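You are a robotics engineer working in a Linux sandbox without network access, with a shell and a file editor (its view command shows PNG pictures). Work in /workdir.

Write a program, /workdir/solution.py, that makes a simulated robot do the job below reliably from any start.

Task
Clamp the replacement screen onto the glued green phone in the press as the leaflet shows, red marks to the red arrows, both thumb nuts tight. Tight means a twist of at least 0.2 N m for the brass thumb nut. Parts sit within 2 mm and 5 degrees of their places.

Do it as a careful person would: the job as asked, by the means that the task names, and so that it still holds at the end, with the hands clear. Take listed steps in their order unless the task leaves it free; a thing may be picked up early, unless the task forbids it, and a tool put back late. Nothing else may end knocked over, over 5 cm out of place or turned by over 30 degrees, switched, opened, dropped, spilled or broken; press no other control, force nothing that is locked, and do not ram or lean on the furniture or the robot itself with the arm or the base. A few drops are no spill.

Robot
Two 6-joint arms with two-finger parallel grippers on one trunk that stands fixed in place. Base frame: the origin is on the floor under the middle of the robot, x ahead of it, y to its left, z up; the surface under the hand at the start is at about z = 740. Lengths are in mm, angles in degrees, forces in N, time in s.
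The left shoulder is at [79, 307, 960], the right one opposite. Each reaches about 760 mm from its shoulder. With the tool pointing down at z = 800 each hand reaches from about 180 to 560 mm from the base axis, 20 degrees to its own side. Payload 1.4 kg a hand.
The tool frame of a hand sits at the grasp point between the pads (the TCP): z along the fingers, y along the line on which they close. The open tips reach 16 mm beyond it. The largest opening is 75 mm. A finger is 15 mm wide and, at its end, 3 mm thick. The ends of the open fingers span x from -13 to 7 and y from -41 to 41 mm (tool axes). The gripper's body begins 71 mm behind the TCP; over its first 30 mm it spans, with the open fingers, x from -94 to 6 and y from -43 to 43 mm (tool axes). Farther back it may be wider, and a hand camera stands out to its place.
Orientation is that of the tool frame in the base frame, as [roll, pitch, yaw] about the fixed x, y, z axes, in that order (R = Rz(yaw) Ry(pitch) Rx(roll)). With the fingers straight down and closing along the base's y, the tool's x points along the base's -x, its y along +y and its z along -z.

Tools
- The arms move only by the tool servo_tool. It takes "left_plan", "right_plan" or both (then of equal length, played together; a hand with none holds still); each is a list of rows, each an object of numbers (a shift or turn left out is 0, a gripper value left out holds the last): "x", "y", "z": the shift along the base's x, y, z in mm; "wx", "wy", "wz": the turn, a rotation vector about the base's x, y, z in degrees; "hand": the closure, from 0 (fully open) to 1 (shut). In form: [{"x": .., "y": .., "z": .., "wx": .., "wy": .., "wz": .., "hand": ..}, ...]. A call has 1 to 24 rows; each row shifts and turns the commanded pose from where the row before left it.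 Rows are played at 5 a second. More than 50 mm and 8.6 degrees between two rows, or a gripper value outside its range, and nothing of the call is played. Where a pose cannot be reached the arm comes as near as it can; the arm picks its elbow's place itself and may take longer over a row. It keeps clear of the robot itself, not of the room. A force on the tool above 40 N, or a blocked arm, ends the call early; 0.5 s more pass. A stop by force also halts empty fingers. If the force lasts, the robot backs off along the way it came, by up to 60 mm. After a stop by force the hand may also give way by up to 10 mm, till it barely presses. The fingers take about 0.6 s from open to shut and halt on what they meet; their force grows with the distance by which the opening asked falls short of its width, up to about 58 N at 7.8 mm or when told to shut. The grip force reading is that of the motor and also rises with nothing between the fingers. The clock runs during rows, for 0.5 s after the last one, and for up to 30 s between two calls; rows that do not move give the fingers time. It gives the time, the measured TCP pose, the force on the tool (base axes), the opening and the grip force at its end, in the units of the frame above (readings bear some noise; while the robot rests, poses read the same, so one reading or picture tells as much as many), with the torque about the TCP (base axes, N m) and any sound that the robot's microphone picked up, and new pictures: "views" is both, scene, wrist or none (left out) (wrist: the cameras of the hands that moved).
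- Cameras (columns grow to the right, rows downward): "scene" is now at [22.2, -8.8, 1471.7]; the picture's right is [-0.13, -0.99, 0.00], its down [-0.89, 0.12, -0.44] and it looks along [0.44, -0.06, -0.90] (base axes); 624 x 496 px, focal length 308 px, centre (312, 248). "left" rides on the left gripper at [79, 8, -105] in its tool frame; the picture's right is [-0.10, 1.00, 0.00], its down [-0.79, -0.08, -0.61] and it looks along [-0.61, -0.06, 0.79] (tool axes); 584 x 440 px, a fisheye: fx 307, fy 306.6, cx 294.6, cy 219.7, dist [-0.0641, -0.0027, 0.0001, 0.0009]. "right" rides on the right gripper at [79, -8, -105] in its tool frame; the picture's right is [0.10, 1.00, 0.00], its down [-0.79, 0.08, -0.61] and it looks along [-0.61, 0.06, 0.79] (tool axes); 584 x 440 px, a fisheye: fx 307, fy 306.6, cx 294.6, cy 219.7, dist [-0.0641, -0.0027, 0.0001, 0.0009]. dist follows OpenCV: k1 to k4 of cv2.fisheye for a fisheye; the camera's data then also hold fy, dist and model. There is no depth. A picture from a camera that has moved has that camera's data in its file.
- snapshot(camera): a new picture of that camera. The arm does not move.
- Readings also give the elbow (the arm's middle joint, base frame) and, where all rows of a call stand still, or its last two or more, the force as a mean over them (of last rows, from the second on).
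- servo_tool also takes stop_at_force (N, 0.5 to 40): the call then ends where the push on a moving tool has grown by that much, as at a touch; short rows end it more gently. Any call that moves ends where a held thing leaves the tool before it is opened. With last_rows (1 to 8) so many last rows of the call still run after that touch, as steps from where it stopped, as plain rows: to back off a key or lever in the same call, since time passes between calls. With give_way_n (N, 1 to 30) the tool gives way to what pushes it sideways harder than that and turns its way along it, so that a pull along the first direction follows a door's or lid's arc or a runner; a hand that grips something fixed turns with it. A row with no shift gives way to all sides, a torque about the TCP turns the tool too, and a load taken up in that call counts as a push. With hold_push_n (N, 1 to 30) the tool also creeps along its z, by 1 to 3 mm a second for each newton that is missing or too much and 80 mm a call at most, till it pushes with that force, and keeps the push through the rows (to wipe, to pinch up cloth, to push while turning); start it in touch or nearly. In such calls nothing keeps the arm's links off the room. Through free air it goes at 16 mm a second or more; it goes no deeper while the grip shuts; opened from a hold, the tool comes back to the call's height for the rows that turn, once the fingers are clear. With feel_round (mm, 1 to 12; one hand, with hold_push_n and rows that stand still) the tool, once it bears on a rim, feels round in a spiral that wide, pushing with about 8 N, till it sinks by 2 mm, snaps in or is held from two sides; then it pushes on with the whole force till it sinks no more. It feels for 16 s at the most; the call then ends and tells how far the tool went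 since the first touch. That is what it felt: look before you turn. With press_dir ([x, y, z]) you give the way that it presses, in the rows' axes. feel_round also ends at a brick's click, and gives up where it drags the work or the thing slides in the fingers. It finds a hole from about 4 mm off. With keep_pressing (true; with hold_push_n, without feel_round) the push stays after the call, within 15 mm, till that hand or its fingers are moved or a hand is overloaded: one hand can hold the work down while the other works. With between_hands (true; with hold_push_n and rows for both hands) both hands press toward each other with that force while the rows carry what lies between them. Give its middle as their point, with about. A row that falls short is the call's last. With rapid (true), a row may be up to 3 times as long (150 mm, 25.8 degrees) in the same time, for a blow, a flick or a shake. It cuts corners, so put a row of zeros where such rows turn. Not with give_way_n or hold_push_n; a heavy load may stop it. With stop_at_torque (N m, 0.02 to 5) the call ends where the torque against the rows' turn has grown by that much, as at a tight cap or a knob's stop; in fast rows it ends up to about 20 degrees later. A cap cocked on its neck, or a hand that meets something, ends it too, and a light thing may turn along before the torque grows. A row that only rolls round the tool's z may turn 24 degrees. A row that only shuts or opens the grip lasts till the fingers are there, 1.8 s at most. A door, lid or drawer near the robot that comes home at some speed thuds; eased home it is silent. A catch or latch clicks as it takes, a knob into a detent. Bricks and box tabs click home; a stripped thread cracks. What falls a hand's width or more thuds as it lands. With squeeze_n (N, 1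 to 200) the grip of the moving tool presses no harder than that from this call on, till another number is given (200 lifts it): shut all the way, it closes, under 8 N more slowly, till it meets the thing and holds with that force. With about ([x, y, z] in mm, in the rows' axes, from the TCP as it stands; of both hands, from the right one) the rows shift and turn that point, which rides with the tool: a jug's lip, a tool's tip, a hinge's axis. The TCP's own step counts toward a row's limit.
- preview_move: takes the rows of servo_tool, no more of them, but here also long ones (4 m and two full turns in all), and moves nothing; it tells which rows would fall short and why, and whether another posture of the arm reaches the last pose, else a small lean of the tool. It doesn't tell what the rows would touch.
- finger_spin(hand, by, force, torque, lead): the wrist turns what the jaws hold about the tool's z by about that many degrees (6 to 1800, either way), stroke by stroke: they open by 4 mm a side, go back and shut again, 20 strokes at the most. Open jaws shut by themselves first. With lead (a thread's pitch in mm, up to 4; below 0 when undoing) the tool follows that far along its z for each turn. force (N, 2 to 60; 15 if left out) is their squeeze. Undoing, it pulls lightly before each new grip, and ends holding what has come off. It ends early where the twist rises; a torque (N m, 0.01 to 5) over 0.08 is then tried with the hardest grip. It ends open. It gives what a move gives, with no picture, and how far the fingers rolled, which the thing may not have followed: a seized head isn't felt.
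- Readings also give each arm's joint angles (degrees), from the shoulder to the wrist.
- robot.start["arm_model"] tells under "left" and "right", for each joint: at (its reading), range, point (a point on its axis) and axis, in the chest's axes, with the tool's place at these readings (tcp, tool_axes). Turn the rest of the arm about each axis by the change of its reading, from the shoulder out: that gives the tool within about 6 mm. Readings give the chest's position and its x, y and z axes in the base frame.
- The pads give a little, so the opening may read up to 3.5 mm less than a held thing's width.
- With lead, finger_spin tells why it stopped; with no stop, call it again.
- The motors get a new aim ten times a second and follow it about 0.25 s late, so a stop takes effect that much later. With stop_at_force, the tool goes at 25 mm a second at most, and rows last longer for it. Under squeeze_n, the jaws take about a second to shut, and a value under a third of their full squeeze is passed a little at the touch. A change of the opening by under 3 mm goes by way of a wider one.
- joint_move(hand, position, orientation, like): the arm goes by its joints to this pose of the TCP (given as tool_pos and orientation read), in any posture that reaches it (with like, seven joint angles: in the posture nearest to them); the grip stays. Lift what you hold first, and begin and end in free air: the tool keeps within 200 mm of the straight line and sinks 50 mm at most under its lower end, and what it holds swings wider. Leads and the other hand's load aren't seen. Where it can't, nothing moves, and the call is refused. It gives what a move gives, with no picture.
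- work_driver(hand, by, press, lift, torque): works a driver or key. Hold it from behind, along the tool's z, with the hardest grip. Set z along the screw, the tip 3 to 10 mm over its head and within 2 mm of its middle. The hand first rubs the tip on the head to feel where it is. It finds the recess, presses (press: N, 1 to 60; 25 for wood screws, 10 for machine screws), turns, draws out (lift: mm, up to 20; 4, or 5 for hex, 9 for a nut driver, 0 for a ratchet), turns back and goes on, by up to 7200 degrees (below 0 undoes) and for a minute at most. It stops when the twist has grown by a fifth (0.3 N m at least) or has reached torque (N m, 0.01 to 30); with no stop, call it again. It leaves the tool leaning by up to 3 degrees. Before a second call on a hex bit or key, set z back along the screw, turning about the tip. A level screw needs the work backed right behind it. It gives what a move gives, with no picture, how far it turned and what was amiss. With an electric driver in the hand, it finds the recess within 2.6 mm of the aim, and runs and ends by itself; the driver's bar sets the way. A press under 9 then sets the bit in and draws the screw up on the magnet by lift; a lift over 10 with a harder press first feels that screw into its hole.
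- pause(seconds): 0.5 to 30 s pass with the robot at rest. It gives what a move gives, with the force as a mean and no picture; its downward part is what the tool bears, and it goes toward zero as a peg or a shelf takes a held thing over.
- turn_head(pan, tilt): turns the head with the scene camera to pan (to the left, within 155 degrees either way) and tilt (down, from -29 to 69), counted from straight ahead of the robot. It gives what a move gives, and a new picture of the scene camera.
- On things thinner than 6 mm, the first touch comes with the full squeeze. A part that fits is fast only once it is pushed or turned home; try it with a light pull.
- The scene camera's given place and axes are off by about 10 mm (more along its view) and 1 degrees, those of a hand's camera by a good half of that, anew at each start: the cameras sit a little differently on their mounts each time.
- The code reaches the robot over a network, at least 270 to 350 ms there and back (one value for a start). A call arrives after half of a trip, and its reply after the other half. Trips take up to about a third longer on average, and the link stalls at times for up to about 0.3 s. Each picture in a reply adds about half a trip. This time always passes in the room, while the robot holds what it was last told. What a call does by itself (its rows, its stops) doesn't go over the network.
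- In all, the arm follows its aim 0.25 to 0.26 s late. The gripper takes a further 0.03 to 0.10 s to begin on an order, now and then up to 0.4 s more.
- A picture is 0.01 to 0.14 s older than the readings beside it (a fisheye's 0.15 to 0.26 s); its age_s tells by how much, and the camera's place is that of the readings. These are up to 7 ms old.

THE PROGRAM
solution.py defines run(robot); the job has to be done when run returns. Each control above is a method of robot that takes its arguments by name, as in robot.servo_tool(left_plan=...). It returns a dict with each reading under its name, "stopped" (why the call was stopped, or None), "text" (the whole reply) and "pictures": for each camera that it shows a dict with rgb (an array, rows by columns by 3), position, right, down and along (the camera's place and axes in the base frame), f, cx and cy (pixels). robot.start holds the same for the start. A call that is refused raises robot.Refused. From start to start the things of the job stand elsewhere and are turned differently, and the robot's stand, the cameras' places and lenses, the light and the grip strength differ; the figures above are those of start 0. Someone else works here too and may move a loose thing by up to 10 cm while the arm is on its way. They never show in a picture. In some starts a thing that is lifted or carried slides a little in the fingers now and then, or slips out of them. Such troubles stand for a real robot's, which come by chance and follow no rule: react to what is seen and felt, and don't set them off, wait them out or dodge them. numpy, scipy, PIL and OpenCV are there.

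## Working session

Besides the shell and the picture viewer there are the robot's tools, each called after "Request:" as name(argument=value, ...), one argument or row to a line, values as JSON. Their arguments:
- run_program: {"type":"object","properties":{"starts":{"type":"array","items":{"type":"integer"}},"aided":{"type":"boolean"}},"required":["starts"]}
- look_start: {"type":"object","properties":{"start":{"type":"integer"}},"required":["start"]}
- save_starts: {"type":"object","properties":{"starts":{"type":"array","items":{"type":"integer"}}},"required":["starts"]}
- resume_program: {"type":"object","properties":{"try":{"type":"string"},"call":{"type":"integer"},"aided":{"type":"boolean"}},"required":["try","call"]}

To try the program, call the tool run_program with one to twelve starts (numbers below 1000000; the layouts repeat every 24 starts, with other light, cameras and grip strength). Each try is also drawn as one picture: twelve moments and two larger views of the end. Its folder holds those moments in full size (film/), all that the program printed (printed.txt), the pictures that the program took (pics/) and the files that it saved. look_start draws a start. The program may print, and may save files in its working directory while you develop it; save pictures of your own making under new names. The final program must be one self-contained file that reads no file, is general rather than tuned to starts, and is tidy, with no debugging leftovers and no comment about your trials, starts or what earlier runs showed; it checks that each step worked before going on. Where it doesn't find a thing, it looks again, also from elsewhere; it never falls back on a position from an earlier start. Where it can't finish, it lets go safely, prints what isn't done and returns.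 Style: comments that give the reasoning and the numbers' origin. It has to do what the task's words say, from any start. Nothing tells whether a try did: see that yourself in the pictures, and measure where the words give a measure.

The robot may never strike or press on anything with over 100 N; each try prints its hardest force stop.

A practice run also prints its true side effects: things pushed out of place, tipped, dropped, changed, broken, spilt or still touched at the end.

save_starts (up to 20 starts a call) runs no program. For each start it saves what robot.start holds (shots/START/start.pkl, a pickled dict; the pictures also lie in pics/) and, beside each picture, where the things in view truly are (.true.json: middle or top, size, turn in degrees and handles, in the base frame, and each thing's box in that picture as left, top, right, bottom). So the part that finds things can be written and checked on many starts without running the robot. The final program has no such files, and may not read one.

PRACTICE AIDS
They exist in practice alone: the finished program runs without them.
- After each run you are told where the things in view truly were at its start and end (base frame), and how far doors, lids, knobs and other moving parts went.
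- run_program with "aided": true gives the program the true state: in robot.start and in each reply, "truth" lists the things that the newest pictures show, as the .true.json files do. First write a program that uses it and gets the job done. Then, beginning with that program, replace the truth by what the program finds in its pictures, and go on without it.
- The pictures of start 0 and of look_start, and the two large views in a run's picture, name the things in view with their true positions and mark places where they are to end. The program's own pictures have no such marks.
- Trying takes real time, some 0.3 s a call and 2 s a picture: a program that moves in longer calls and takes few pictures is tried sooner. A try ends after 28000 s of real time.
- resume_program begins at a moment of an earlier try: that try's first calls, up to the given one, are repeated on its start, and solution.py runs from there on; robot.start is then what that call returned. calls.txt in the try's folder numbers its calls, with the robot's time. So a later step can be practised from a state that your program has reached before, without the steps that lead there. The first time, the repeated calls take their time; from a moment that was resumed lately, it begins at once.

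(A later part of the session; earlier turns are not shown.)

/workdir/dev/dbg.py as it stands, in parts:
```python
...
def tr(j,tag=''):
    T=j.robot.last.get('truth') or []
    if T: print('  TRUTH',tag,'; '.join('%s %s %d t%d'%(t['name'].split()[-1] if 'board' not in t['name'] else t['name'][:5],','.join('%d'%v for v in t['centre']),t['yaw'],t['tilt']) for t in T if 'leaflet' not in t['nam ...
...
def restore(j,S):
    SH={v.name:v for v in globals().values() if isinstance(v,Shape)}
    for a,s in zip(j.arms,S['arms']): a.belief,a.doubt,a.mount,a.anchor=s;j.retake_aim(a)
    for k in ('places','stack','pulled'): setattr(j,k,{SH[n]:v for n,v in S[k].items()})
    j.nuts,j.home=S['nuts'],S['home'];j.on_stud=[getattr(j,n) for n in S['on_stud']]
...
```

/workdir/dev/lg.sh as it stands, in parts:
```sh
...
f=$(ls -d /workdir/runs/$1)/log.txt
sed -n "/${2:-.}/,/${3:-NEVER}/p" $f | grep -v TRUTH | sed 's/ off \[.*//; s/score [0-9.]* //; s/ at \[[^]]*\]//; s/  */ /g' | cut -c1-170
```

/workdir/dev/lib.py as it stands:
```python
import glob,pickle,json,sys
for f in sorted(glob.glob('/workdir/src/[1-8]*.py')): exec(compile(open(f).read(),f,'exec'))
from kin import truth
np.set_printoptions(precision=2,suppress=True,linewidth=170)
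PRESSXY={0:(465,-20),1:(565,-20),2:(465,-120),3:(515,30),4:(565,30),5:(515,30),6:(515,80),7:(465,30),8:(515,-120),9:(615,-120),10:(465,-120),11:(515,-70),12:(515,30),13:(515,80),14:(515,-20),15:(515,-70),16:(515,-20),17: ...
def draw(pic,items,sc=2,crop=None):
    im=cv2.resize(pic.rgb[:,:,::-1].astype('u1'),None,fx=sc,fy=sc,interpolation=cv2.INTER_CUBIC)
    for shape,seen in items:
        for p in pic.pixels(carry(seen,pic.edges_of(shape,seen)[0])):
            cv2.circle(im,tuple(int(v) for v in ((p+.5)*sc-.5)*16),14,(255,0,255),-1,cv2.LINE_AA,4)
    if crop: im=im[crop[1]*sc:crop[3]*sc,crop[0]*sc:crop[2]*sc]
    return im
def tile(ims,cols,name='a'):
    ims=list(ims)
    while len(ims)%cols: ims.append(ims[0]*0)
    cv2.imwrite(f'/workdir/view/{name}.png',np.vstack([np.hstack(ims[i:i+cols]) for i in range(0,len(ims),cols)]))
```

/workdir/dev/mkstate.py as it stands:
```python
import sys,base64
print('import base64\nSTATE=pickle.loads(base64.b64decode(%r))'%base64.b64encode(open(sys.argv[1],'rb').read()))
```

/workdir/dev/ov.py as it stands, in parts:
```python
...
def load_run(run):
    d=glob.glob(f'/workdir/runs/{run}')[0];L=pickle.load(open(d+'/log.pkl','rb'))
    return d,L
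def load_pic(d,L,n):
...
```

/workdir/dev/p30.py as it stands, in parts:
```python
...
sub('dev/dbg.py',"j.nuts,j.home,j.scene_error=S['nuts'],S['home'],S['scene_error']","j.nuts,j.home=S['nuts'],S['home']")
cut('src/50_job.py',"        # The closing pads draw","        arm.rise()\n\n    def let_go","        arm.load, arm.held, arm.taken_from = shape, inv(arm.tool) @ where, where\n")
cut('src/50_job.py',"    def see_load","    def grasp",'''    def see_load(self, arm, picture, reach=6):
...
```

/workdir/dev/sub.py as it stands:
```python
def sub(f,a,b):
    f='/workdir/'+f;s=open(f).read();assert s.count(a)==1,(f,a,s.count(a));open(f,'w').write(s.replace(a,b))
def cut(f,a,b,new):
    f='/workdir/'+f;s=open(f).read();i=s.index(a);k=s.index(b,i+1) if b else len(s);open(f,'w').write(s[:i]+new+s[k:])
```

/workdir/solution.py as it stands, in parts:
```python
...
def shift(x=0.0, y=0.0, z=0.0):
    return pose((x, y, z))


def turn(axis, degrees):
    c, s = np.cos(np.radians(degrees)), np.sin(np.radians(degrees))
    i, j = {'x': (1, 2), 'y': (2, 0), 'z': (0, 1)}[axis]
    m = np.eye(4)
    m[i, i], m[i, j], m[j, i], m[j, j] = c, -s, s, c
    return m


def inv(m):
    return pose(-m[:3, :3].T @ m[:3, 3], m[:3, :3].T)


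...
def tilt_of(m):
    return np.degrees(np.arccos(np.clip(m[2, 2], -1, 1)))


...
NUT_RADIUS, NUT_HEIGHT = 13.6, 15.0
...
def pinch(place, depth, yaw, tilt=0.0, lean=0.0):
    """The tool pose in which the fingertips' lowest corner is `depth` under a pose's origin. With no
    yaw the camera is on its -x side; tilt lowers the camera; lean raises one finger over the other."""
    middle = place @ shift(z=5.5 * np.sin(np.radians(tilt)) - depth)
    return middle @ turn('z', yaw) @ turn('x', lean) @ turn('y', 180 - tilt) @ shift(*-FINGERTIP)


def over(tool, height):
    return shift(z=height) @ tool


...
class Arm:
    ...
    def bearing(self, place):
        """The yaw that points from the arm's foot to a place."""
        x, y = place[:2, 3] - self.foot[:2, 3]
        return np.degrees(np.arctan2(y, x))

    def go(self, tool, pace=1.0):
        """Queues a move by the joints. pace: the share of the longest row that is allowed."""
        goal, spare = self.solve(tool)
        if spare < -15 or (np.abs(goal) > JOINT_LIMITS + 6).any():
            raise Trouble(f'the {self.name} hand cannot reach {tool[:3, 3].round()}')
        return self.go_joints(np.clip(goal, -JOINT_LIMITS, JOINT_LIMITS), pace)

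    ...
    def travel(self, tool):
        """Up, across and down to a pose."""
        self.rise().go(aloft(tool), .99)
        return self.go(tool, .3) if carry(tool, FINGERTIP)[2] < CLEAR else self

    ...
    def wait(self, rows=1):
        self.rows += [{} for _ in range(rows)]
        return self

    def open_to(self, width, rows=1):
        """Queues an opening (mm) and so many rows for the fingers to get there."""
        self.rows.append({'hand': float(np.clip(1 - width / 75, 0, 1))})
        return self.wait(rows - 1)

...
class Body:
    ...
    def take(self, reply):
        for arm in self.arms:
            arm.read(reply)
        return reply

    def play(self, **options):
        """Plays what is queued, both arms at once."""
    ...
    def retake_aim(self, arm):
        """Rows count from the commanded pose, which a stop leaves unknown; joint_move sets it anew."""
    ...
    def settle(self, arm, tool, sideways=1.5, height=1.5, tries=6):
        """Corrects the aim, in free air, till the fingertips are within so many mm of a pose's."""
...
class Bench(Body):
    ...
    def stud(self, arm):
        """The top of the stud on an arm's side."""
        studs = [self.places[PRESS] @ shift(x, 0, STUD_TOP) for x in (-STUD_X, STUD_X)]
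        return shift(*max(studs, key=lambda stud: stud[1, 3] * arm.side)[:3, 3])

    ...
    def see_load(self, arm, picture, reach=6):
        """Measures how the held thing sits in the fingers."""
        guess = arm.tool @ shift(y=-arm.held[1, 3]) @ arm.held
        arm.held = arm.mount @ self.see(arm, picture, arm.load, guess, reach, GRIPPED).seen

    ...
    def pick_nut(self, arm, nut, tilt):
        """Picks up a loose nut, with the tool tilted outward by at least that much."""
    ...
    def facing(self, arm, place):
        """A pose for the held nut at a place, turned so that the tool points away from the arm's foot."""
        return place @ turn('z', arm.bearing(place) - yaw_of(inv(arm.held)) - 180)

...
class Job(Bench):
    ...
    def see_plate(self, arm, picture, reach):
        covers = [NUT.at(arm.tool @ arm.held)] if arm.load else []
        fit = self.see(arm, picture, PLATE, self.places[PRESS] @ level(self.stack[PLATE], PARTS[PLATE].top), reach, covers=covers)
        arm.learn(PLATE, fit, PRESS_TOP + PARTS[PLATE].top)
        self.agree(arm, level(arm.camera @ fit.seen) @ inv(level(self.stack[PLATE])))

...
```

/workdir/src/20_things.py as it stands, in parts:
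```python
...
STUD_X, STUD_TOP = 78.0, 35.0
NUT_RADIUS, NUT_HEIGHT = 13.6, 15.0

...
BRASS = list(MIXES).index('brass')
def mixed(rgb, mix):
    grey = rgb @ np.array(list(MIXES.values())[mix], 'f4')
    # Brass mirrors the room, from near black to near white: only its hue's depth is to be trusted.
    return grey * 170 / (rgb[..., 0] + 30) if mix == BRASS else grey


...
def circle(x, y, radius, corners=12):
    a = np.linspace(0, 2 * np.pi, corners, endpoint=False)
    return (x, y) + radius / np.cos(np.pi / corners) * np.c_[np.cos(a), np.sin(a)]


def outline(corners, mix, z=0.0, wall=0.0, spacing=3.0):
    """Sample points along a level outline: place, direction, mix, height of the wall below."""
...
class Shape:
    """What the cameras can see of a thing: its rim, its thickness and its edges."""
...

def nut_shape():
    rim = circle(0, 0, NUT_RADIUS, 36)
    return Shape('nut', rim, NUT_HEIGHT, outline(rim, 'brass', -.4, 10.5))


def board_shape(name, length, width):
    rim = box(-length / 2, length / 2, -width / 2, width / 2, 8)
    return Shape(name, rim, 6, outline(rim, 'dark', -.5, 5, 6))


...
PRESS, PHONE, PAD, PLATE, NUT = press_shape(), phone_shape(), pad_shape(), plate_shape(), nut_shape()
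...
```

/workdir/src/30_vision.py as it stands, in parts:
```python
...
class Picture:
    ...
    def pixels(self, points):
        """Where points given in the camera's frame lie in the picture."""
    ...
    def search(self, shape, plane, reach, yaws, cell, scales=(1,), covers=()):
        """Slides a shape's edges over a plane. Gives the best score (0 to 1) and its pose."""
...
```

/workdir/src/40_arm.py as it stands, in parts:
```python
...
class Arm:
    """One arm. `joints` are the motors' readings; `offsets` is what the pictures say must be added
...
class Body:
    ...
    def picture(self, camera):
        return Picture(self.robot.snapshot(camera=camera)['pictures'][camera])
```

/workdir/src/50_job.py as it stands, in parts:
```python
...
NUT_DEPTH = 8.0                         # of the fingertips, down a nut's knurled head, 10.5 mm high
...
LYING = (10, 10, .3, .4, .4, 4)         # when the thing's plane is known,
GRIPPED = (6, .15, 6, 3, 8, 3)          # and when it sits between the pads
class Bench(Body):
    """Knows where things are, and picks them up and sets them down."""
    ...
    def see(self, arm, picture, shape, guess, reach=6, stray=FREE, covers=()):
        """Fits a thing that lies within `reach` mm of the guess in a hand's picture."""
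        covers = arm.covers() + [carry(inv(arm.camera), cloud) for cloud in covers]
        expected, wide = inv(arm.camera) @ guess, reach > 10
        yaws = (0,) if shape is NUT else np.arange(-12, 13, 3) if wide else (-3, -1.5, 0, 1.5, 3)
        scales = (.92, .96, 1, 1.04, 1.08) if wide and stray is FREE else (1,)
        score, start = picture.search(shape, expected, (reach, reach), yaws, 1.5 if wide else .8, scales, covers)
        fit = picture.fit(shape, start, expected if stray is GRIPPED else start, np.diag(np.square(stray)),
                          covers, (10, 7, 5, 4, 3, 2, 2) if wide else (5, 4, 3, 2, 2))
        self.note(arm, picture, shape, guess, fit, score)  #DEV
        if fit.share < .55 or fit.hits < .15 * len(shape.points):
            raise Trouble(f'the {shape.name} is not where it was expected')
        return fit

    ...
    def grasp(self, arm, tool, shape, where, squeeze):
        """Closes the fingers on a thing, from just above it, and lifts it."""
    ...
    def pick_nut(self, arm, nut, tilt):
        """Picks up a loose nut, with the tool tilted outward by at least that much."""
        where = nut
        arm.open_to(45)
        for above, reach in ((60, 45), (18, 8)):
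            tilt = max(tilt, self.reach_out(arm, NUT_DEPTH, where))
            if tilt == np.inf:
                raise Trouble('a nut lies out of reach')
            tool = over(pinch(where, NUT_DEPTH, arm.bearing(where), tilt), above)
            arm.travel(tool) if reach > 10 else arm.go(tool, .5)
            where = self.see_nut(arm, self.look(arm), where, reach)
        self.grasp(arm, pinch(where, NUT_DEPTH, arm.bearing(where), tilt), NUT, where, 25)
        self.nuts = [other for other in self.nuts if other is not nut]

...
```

View /workdir/view/b.png

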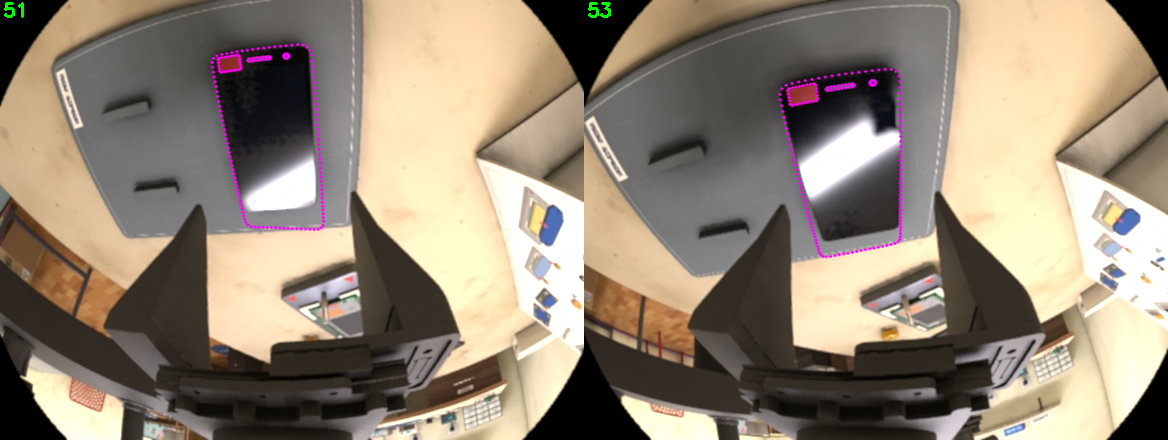

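View /workdir/view/a.png

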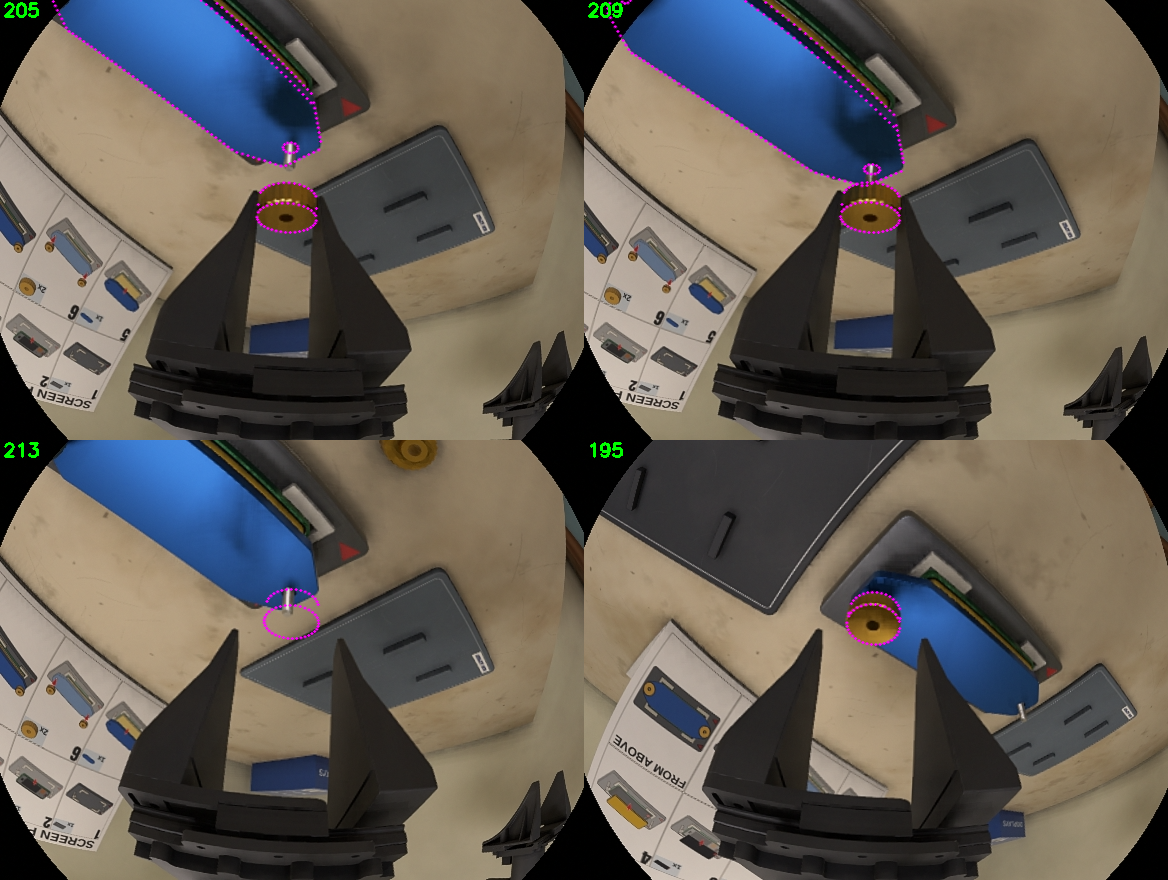

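```bash
cd /workdir && cat > dev/e11.py <<'E'
@logged
def run(robot):
    j=Job(robot);restore(j,STATE)
    arm=side=j.right
    nut=min(j.nuts,key=lambda n:n[0,3]);j.pick_nut(arm,nut,6)
    arm.open_to(0,2);j.play(squeeze_n=50)
    def tool(above,d=(0,0)): return shift(*d)@j.facing(arm, over(j.stud(side), NUT_HEIGHT + above)) @ inv(arm.held)
    def rel(): return (arm.tool@arm.held)[:3,3]-j.stud(side)[:3,3]-(0,0,15)
    def look(reach=6):
        p=j.look(arm);j.see_load(arm,p);j.see_plate(arm,p,reach)
    arm.travel(tool(18));look(30)
    for d in ((2,0),(0,2),(-3,0),(0,-3),(1,1)):
        j.settle(arm.go(tool(3,d),.2).wait(),tool(3,d),.6,1.5);look();print('HOVER',d,rel())
        arm.go(shift(z=-7)@arm.tool,.05).wait();j.play();print('DOWN',rel(),arm.force)
        if rel()[2]>-2.5:
            t=robot.last['clock']
            r=j.take(robot.servo_tool(right_plan=[{}]*3,hold_push_n=4,feel_round=5,press_dir=[0,0,-1]))
            print('FELT',rel(),arm.force,r['clock']-t);j.retake_aim(arm)
        look();print('SEEN',rel(),tilt_of(arm.tool@arm.held));tr(j)
        arm.go(shift(z=6-rel()[2])@arm.tool,.1)
E
(cat src/[1-8]*.py dev/dbg.py; python dev/mkstate.py runs/020_start7/plate.pkl; cat dev/e11.py) > solution.py; sed -n '172,178p' runs/020_start7/calls.txt | cut -c1-150
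```

```text
172 276.8 s servo_tool
173 279.5 s servo_tool
174 279.8 s snapshot
175 284.4 s servo_tool
176 284.7 s snapshot
177 286.5 s servo_tool
178 286.8 s snapshot
```

Request:
resume_program(
  try="020_start7",
  call=174,
  aided=true,
)

```text
start 7: the program ran to its end; ended at 313 s after 23 calls; force stops 0; side effects: sp nut0 is still touched; picture: runs/021_start7/film.png
truly, at the start (base frame, mm): glued green phone middle [398.0, 274.0, 757.0], turned -83.0 degrees; replacement screen middle [493.0, 285.0, 754.0], turned -83.0 degrees; yellow rubber pad middle [377.0, -193.0, 756.0], turned -89.0 degrees; blue pressure plate middle [465.0, -192.0, 757.0], turned -89.0 degrees; brass thumb nut middle [319.0, 104.0, 747.0], turned -78.0 degrees; brass thumb nut middle [545.0, -358.0, 747.0], turned 98.0 degrees; black press board middle [381.0, -193.0, 747.0], turned -89.0 degrees; grey screen board middle [443.0, 279.0, 746.0], turned -83.0 degrees
truly, at the end (base frame, mm): glued green phone middle [427.0, 34.0, 758.0], turned -90.0 degrees; replacement screen middle [427.0, 34.0, 760.0], turned -90.0 degrees; yellow rubber pad middle [427.0, 34.0, 764.0], turned -89.0 degrees; blue pressure plate middle [427.0, 35.0, 771.0], turned -89.0 degrees; brass thumb nut middle [431.0, -45.0, 798.0], turned -101.0 degrees; screen press base middle [427.0, 35.0, 765.0], turned -89.0 degrees; black press board middle [381.0, -193.0, 747.0], turned -89.0 degrees; grey screen board middle [443.0, 279.0, 746.0], turned -83.0 degrees; press leaflet middle [745.0, -6.0, 873.0], turned -111.0 degrees
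FAIL Trouble('the nut is not where it was expected')
```

```bash
cd /workdir; sed 's/ off \[.*//; s/score [0-9.]* //; s/ at \[[^]]*\]//; s/  */ /g' runs/021*/log.txt | cut -c1-330
```

```text
== pick_nut ['right', [299.0, 120.0, 755.0], 6] call 5
 see#7 r nut share 0.96 hits 26 vs guess [-4.42 -1.12 -0.01 -0.01 0.01 0. ]
 see#9 r nut share 0.93 hits 26 vs guess [ 0.03 0.69 -0.04 -0.02 0.02 0. ]
 settle in 5 calls, to call 14 [-0.11 0.34 0.35 0.01 -0.13 0.14]
 TRUTH pick_nut phone 427,34,758 -90 t0; screen 427,34,760 -90 t0; pad 427,34,764 -89 t0; plate 427,35,771 -89 t0; nut 319,104,748 -78 t0; nut 545,-358,747 98 t0; base 427,35,765 -89 t0; grey 443,279,746 -83 t0; black 381,-193,747 -89 t0
 see#18 r nut share 0.86 hits 16 vs guess [ 0.41 0.01 0.74 -0.75 3.87 -0. ]
 see#18 r plate share 0.77 hits 94 vs guess [ 0.53 -0.64 -2.44 -0.9 1.02 0.53]
 settle in 4 calls, to call 22 [-0.55 -0.25 -1.11 -0.02 0.2 -0.12]
 see#23 r nut share 0.16 hits 3 vs guess [-5.77 -0. -3.24 0.19 1.52 0. ]
Traceback (most recent call last):
 File "solution.py", line 1178, in run
 try: body(Spy(robot))
 ~~~~^^^^^^^^^^^^
 File "solution.py", line 1196, in run
 j.settle(arm.go(tool(3,d),.2).wait(),tool(3,d),.6,1.5);look();print('HOVER',d,rel())
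 ~~~~^^
 File "solution.py", line 1193, in look
 p=j.look(arm);j.see_load(arm,p);j.see_plate(arm,p,reach)
 ~~~~~~~~~~^^^^^^^
 File "solution.py", line 789, in see_load
 arm.held = arm.mount @ self.see(arm, picture, arm.load, guess, reach, GRIPPED).seen
 ~~~~~~~~^^^^^^^^^^^^^^^^^^^^^^^^^^^^^^^^^^^^^^^^^^^^^^^
 File "solution.py", line 755, in see
 raise Trouble(f'the {shape.name} is not where it was expected')
<run_path>.Trouble: the nut is not where it was expected
```

```bash
cd /workdir && python dev/ov.py 021_start7 4 2 220,130,360,260 1 18 23 && cp view/a.png view/b.png &&  python dev/ov.py 021_start7 4 2 220,130,360,260 0 18 23 && python -c "
import cv2,numpy as np
cv2.imwrite('view/a.png',np.vstack([cv2.imread('view/b.png'),cv2.imread('view/a.png')]))"
```

```text
(no output)
```

View /workdir/view/a.png

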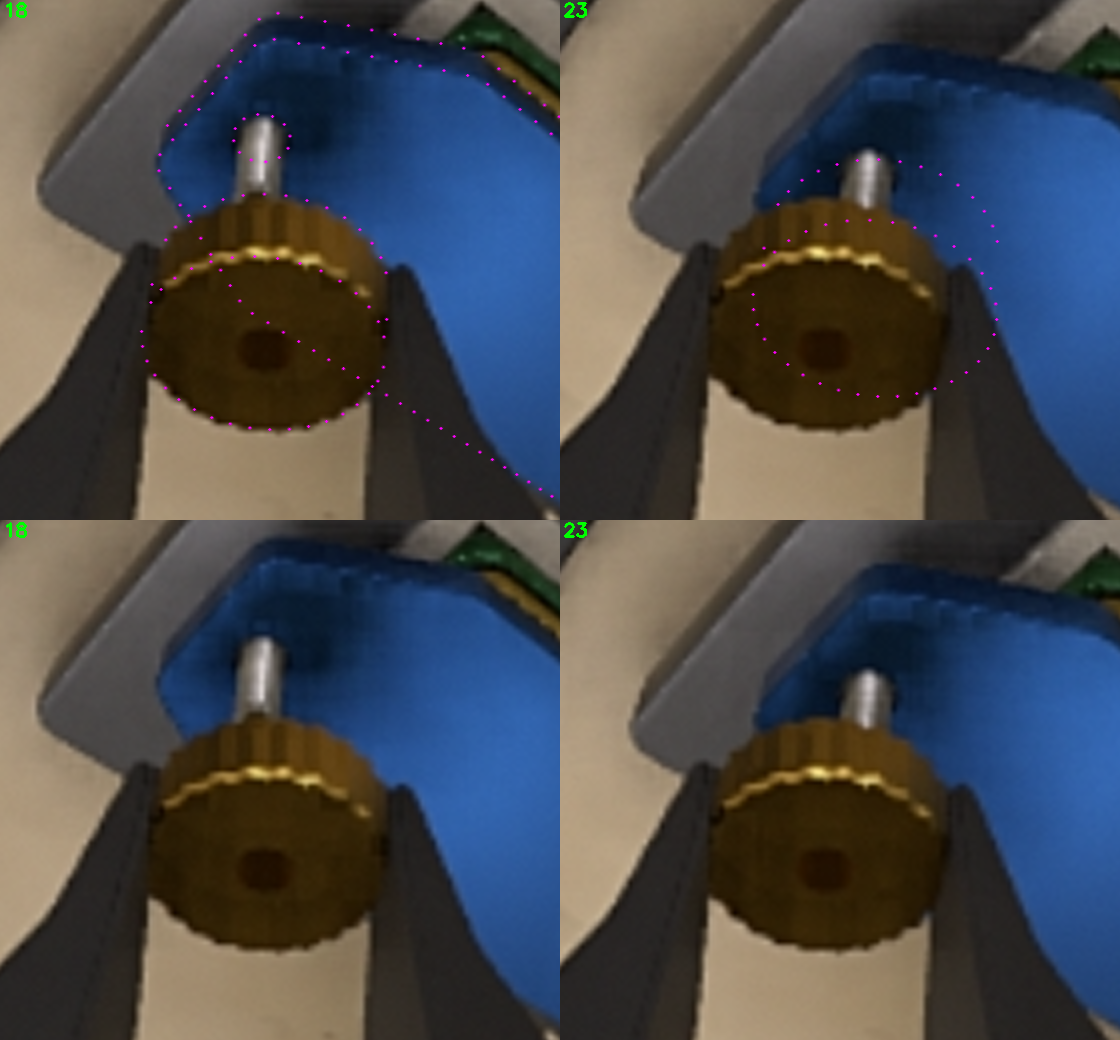

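```bash
cd /workdir/dev && cat > p31.py <<'E'
from sub import *
sub('src/20_things.py',"    return grey * 170 / (rgb[..., 0] + 30) if mix == BRASS else grey","    return np.maximum(grey, 0) * 170 / (rgb[..., 0] + 30) if mix == BRASS else grey")
cut('src/20_things.py',"def nut_shape","def board_shape",'''def nut_shape(aslant=(0, 0)):
    """aslant: how far beside the head's top its foot appears, if both are to be drawn on one plane."""
    rim = circle(0, 0, NUT_RADIUS, 36)
    silhouette = cv2.convexHull(np.r_[rim, rim + aslant].astype('f4'))[:, 0]
    return Shape('nut', rim, NUT_HEIGHT, outline(silhouette, 'brass', -.4, NUT_HEAD) + outline(circle(0, 0, 3), 'dark'))


''')
sub('src/20_things.py',"NUT_RADIUS, NUT_HEIGHT = 13.6, 15.0","NUT_RADIUS, NUT_HEIGHT, NUT_HEAD = 13.6, 15.0, 10.5     # a knurled head on a narrower hub")
sub('src/50_job.py',"        score, start = picture.search(shape, expected,","        eye = inv(expected)[:3, 3]\n        pattern = nut_shape(eye[:2] / eye[2] * NUT_HEAD) if shape is NUT else shape\n        score, start = picture.search(pattern, expected,")
E
python p31.py; cat lib.py; cat > a22.py <<'E'
# offline refit of logged nut looks
import sys;sys.path.insert(0,'/workdir/dev')
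from ov import *
class A:
    covers=Arm.covers
ims=[]
B=Bench.__new__(Bench);B.note=lambda *a:None
for run in sys.argv[1:]:
    d,L=load_run(run)
    for e in L:
        if e['shape']!='nut': continue
        p=load_pic(d,L,e['n']);a=A();a.opening,a.mount,a.camera=e['opening'],e['mount'],e['camera']
        held=a.opening<30
        try: f=B.see(a,p,NUT,e['guess'],6 if held else 20,GRIPPED if held else (10,10,10,4,4,4.1))
        except Trouble as t: print(run,e['n'],t);continue
        w=a.camera@f.seen;eye=(a.camera-w)[:3,3];u=eye*(1,1,0)/np.hypot(*eye[:2])
        print(run,e['n'],held,'share %.2f hits %.0f'%(f.share,f.hits),'toward cam %.1f dz %.1f tilt toward cam %.1f'%((w-e['guess'])[:3,3]@u,(w-e['guess'])[2,3],np.degrees(w[:3,2]@u)),'dist %.0f'%np.linalg.norm(eye))
        c=p.pixels(f.seen[:3,3]).astype(int);ims.append(np.ascontiguousarray(draw(p,[(NUT,f.seen)],3,[c[0]-40,c[1]-48,c[0]+40,c[1]+32])))
tile(ims,5)
E
cd ..; python dev/a22.py 020_start7 021_start7 019_start2 019_start6
```

```text
import glob,pickle,json,sys
for f in sorted(glob.glob('/workdir/src/[1-8]*.py')): exec(compile(open(f).read(),f,'exec'))
from kin import truth
np.set_printoptions(precision=2,suppress=True,linewidth=170)
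PRESSXY={0:(465,-20),1:(565,-20),2:(465,-120),3:(515,30),4:(565,30),5:(515,30),6:(515,80),7:(465,30),8:(515,-120),9:(615,-120),10:(465,-120),11:(515,-70),12:(515,30),13:(515,80),14:(515,-20),15:(515,-70),16:(515,-20),17:(515,-120),18:(515,-20),19:(515,30),20:(515,30),21:(515,-70),22:(515,-70),23:(565,30)}
def draw(pic,items,sc=2,crop=None):
    im=cv2.resize(pic.rgb[:,:,::-1].astype('u1'),None,fx=sc,fy=sc,interpolation=cv2.INTER_CUBIC)
    for shape,seen in items:
        for p in pic.pixels(carry(seen,pic.edges_of(shape,seen)[0])):
            cv2.circle(im,tuple(int(v) for v in ((p+.5)*sc-.5)*16),14,(255,0,255),-1,cv2.LINE_AA,4)
    if crop: im=im[crop[1]*sc:crop[3]*sc,crop[0]*sc:crop[2]*sc]
    return im
def tile(ims,cols,name='a'):
    ims=list(ims)
    while len(ims)%cols: ims.append(ims[0]*0)
    cv2.imwrite(f'/workdir/view/{name}.png',np.vstack([np.hstack(ims[i:i+cols]) for i in range(0,len(ims),cols)]))
020_start7 176 False share 0.97 hits 38 toward cam 3.3 dz -0.1 tilt toward cam 0.1 dist 183
020_start7 178 False share 0.84 hits 33 toward cam -1.9 dz -0.9 tilt toward cam -0.9 dist 153
020_start7 182 True share 0.66 hits 19 toward cam 0.0 dz 0.6 tilt toward cam -1.2 dist 135
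020_start7 190 True share 0.64 hits 18 toward cam -0.0 dz 0.2 tilt toward cam -1.0 dist 135
020_start7 195 False share 0.75 hits 30 toward cam -2.8 dz -1.7 tilt toward cam 0.5 dist 159
020_start7 197 False share 0.88 hits 35 toward cam -14.0 dz -2.5 tilt toward cam -1.0 dist 189
020_start7 199 False share 0.81 hits 32 toward cam -3.0 dz -2.1 tilt toward cam -0.6 dist 155
020_start7 205 True share 0.79 hits 24 toward cam -3.6 dz -2.2 tilt toward cam -0.5 dist 141
020_start7 209 True share 0.77 hits 24 toward cam -1.8 dz -1.3 tilt toward cam 2.6 dist 142
020_start7 213 the nut is not where it was expected
021_start7 7 False share 0.90 hits 35 toward cam 3.0 dz -0.3 tilt toward cam 0.0 dist 182
021_start7 9 False share 0.84 hits 33 toward cam -1.5 dz -0.9 tilt toward cam -0.7 dist 154
021_start7 18 True share 0.67 hits 20 toward cam 0.0 dz 0.5 tilt toward cam -1.6 dist 136
021_start7 23 True share 0.62 hits 18 toward cam -0.2 dz 0.0 tilt toward cam -1.0 dist 136
019_start2 10 False share 0.95 hits 38 toward cam -9.8 dz 4.1 tilt toward cam 2.2 dist 187
019_start2 12 False share 0.66 hits 26 toward cam 0.4 dz -0.5 tilt toward cam -0.4 dist 150
019_start6 10 False share 0.94 hits 37 toward cam -3.3 dz 2.4 tilt toward cam 0.6 dist 192
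019_start6 12 False share 0.82 hits 33 toward cam 1.6 dz 1.8 tilt toward cam -0.3 dist 155
```

View /workdir/view/a.png

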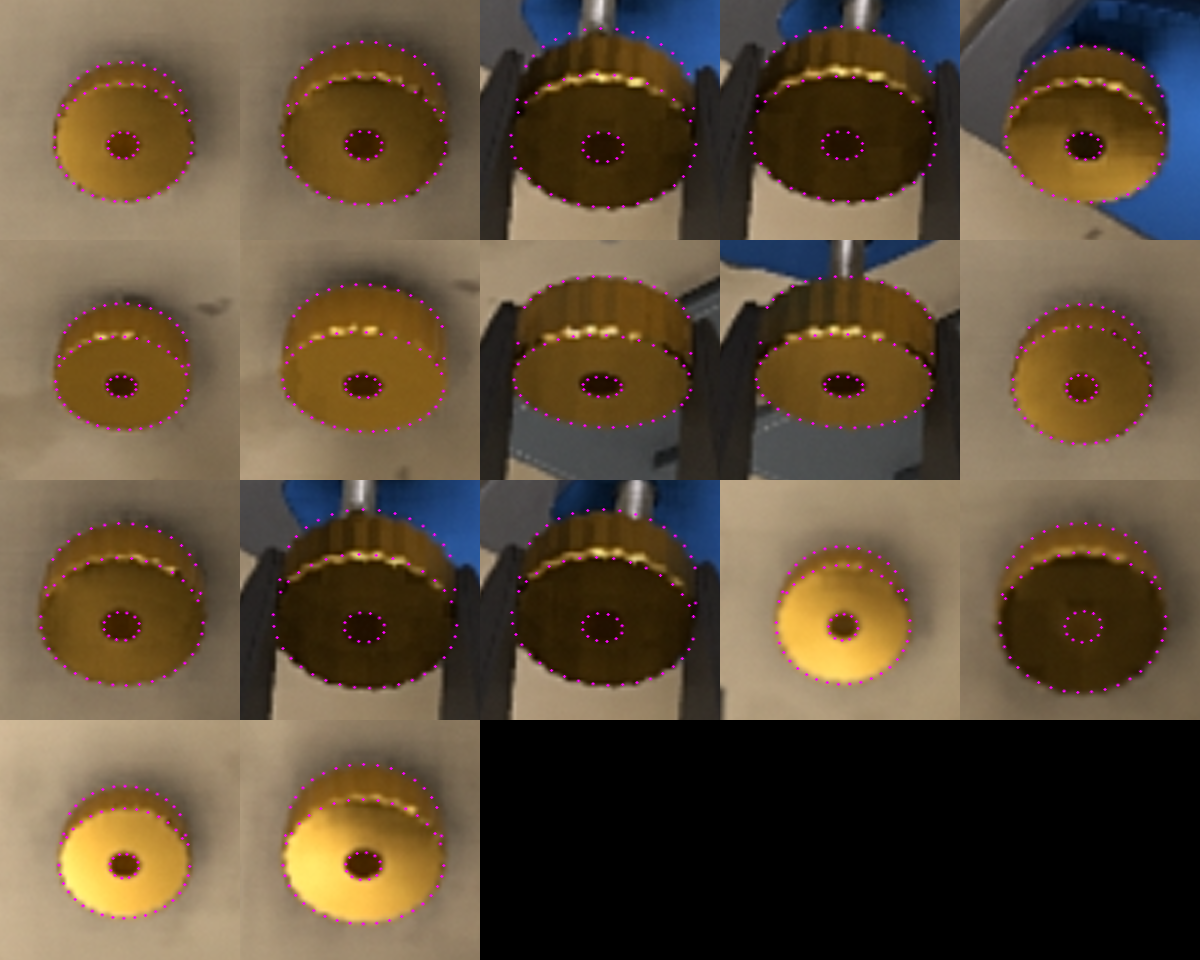

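```bash
cd /workdir/dev && cat > p32.py <<'E'
from sub import *
sub('src/20_things.py',"outline(circle(0, 0, 3), 'dark'))","outline(circle(0, 0, 3, 8), 'dark'))")
sub('src/50_job.py',"        self.grasp(arm, pinch(where, NUT_DEPTH, arm.bearing(where), tilt), NUT, where, 25)","        where = where @ turn('z', arm.bearing(where))\n        self.grasp(arm, pinch(where, NUT_DEPTH, 0, tilt), NUT, where, 50)")
sub('src/50_job.py',"""        arm.held = arm.mount @ self.see(arm, picture, arm.load, guess, reach, GRIPPED).seen""","""        stray = LYING if arm.load is NUT else GRIPPED       # a nut is too small to show its distance
        arm.held = arm.mount @ self.see(arm, picture, arm.load, guess, reach, stray).seen""")
E
python p32.py; cd ..; (cat src/[1-8]*.py dev/dbg.py; python dev/mkstate.py runs/020_start7/plate.pkl; cat dev/e11.py) > solution.py
```

```text
(no output)
```

Request:
resume_program(
  try="020_start7",
  call=174,
  aided=true,
)

```text
start 7: the program ran to its end; ended at 418 s after 58 calls; force stops 0; side effects: sp nut0 is still touched; picture: runs/022_start7/film.png
truly, at the start (base frame, mm): glued green phone middle [398.0, 274.0, 757.0], turned -83.0 degrees; replacement screen middle [493.0, 285.0, 754.0], turned -83.0 degrees; yellow rubber pad middle [377.0, -193.0, 756.0], turned -89.0 degrees; blue pressure plate middle [465.0, -192.0, 757.0], turned -89.0 degrees; brass thumb nut middle [319.0, 104.0, 747.0], turned -78.0 degrees; brass thumb nut middle [545.0, -358.0, 747.0], turned 98.0 degrees; black press board middle [381.0, -193.0, 747.0], turned -89.0 degrees; grey screen board middle [443.0, 279.0, 746.0], turned -83.0 degrees
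truly, at the end (base frame, mm): glued green phone middle [427.0, 34.0, 758.0], turned -90.0 degrees; replacement screen middle [427.0, 34.0, 760.0], turned -90.0 degrees; yellow rubber pad middle [427.0, 34.0, 764.0], turned -89.0 degrees; blue pressure plate middle [427.0, 35.0, 771.0], turned -89.0 degrees; brass thumb nut middle [426.0, -44.0, 798.0], turned -99.0 degrees; screen press base middle [427.0, 35.0, 765.0], turned -89.0 degrees; black press board middle [381.0, -193.0, 747.0], turned -89.0 degrees; grey screen board middle [443.0, 279.0, 746.0], turned -83.0 degrees; press leaflet middle [745.0, -6.0, 873.0], turned -111.0 degrees
ok
```

```bash
cd /workdir; sed 's/ off \[.*//; s/score [0-9.]* //; s/ at \[[^]]*\]//; s/  */ /g; s/phone.*; plate/plate/; s/; grey.*//; s/; black.*//' runs/022*/log.txt | cut -c1-330
```

```text
== pick_nut ['right', [299.0, 120.0, 755.0], 6] call 5
 see#7 r nut share 0.97 hits 34 vs guess [-4.12 -0.8 -0. -0.01 0.01 -0. ]
 see#9 r nut share 0.85 hits 30 vs guess [-0.07 0.24 -0.04 -0.02 0.01 0. ]
 settle in 3 calls, to call 12 [-0.32 0.94 -0.21 0.25 -0.06 0.15]
 TRUTH pick_nut plate 427,35,771 -89 t0; nut 319,104,748 -78 t0; nut 545,-358,747 98 t0; base 427,35,765 -89 t0
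 see#16 r nut share 0.67 hits 18 vs guess [ 1.54 0.23 -0.02 0.01 0.01 0. ]
 see#16 r plate share 0.76 hits 97 vs guess [ 0.39 -0.9 -2.1 -1.22 1.03 0.5 ]
 settle in 5 calls, to call 21 [ 0.13 0.56 1.2 -0.15 -0.08 -0.21]
 see#22 r nut share 0.63 hits 16 vs guess [ 0.25 0.24 -0.05 0.01 0.04 0. ]
 see#22 r plate share 0.84 hits 102 vs guess [-1.19 -1.09 0.02 -0.01 0.45 -0.04]
HOVER (2, 0) [ 3.5 -0.33 4.19]
DOWN [ 3.88 -0.08 0.04] [-0.9 -0.8 3. ]
 !call 24 servo_tool None ['the right tool went since the first touch: [-0.3, -0.7, 0.1]']
FELT [ 4.2 -1.96 -0.17] [2.7 2.4 5. ] 17.5
 see#26 r nut share 0.63 hits 16 vs guess [ 0.08 0.18 -0.05 0.01 0.04 0. ]
 see#26 r plate share 0.85 hits 103 vs guess [ 0.52 -0.43 1.22 0.38 -0.7 -0.28]
SEEN [ 5.12 0.34 -0.33] 2.70199267030891
 TRUTH plate 427,35,771 -89 t0; nut 432,-44,798 -101 t3; nut 545,-358,747 98 t0; base 427,35,765 -89 t0
 settle in 1 calls, to call 27 [ 0.51 0.38 -0.83 0.38 -0.15 -0.09]
 see#28 r nut share 0.63 hits 16 vs guess [ 0.04 0.27 -0.05 0. 0.04 0. ]
 see#28 r plate share 0.74 hits 86 vs guess [-0.69 0.02 -0.45 0.53 -0.08 0.21]
HOVER (0, 2) [0.23 1.71 2.28]
DOWN [-0.67 1.84 -1.06] [0.7 0.2 5.3]
 !call 30 servo_tool None ['the right tool went since the first touch: [-0.3, -0.7, -0.1]']
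FELT [-0.41 0.59 -1. ] [4.2 3.1 6.4] 17.0
 see#32 r nut share 0.62 hits 16 vs guess [ 0.08 0.28 -0.06 0. 0.05 0. ]
 see#32 r plate share 0.83 hits 92 vs guess [ 0.93 0.21 0.75 -0.14 -0.51 -0.26]
SEEN [ 0.27 1.94 -0.95] 2.927768507963916
 TRUTH plate 427,35,771 -89 t0; nut 427,-43,798 -100 t3; nut 545,-358,747 98 t0; base 427,35,765 -89 t0
 settle in 6 calls, to call 38 [-0.11 0.44 0.33 0.12 -0.48 0.19]
 see#39 r nut share 0.58 hits 15 vs guess [ 0.06 0.24 -0.05 0. 0.04 0. ]
 see#39 r plate share 0.85 hits 92 vs guess [-0.17 -0.82 1.51 -0.02 -0.64 0. ]
HOVER (-3, 0) [-2.28 0.24 2.67]
DOWN [-1.57 1.22 -2.04] [-2.7 -2.9 3.2]
 !call 41 servo_tool None ['the right tool went since the first touch: [-0.3, -0.8, -0.1]']
FELT [-0.57 -1.2 -2.38] [1.5 1.4 5.4] 17.399999999999977
 see#43 r nut share 0.65 hits 17 vs guess [ 0.05 0.26 -0.05 0. 0.04 0. ]
 see#43 r plate share 0.56 hits 62 vs guess [ 1.84 -1.5 0.96 2.53 -1.33 -1.59]
SEEN [ 3.49 1.62 -3.18] 3.393007640077542
 TRUTH plate 427,35,771 -89 t0; nut 425,-44,798 -100 t4; nut 545,-358,747 98 t0; base 427,35,765 -89 t0
 settle in 4 calls, to call 47 [ 0.51 0.17 -0.62 0.14 0.06 -0.01]
 see#48 r nut share 0.74 hits 20 vs guess [-0.01 0.04 -0.06 0.01 0.04 0. ]
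 see#48 r plate share 0.86 hits 89 vs guess [-1.5 1.72 0.98 -0.39 -0.45 1.44]
HOVER (0, -3) [-3.08 -4.53 1.97]
DOWN [-3. -4.17 -3.78] [-1.8 -2. 1.7]
 see#50 r nut share 0.67 hits 18 vs guess [ 0.09 0.03 -0.06 0.01 0.04 0. ]
 see#50 r plate share 0.86 hits 88 vs guess [-0.23 0.21 -1.55 -0.41 -0.07 0.17]
SEEN [-3.43 -4.39 -3.15] 0.5003342724158518
 TRUTH plate 427,35,771 -89 t0; nut 423,-49,798 -99 t1; nut 545,-358,747 98 t0; base 427,35,765 -89 t0
 settle in 5 calls, to call 55 [-0.57 -0.27 0.45 0.15 -0.07 -0.01]
 see#56 r nut share 0.63 hits 16 vs guess [ 0.16 0.25 -0.05 0. 0.05 0. ]
 see#56 r plate share 0.77 hits 86 vs guess [-0.32 -0.21 0.39 0.07 0.23 0.18]
HOVER (1, 1) [0.41 0.69 3.18]
DOWN [-0.15 0.62 -3.04] [-1.4 -1.4 1.6]
 see#58 r nut share 0.70 hits 19 vs guess [-0.02 0.08 -0.06 0. 0.04 0. ]
 see#58 r plate share 0.88 hits 94 vs guess [ 0.9 -0.75 0.09 -0.06 -0.61 -0.2 ]
SEEN [ 0.92 1.33 -3.07] 0.138322801268476
 TRUTH plate 427,35,771 -89 t0; nut 426,-44,798 -99 t1; nut 545,-358,747 98 t0; base 427,35,765 -89 t0
```

```bash
cd /workdir && python dev/ov.py 022_start7 2 2 210,50,510,300 1 26 43 48 58
```

```text
(no output)
```

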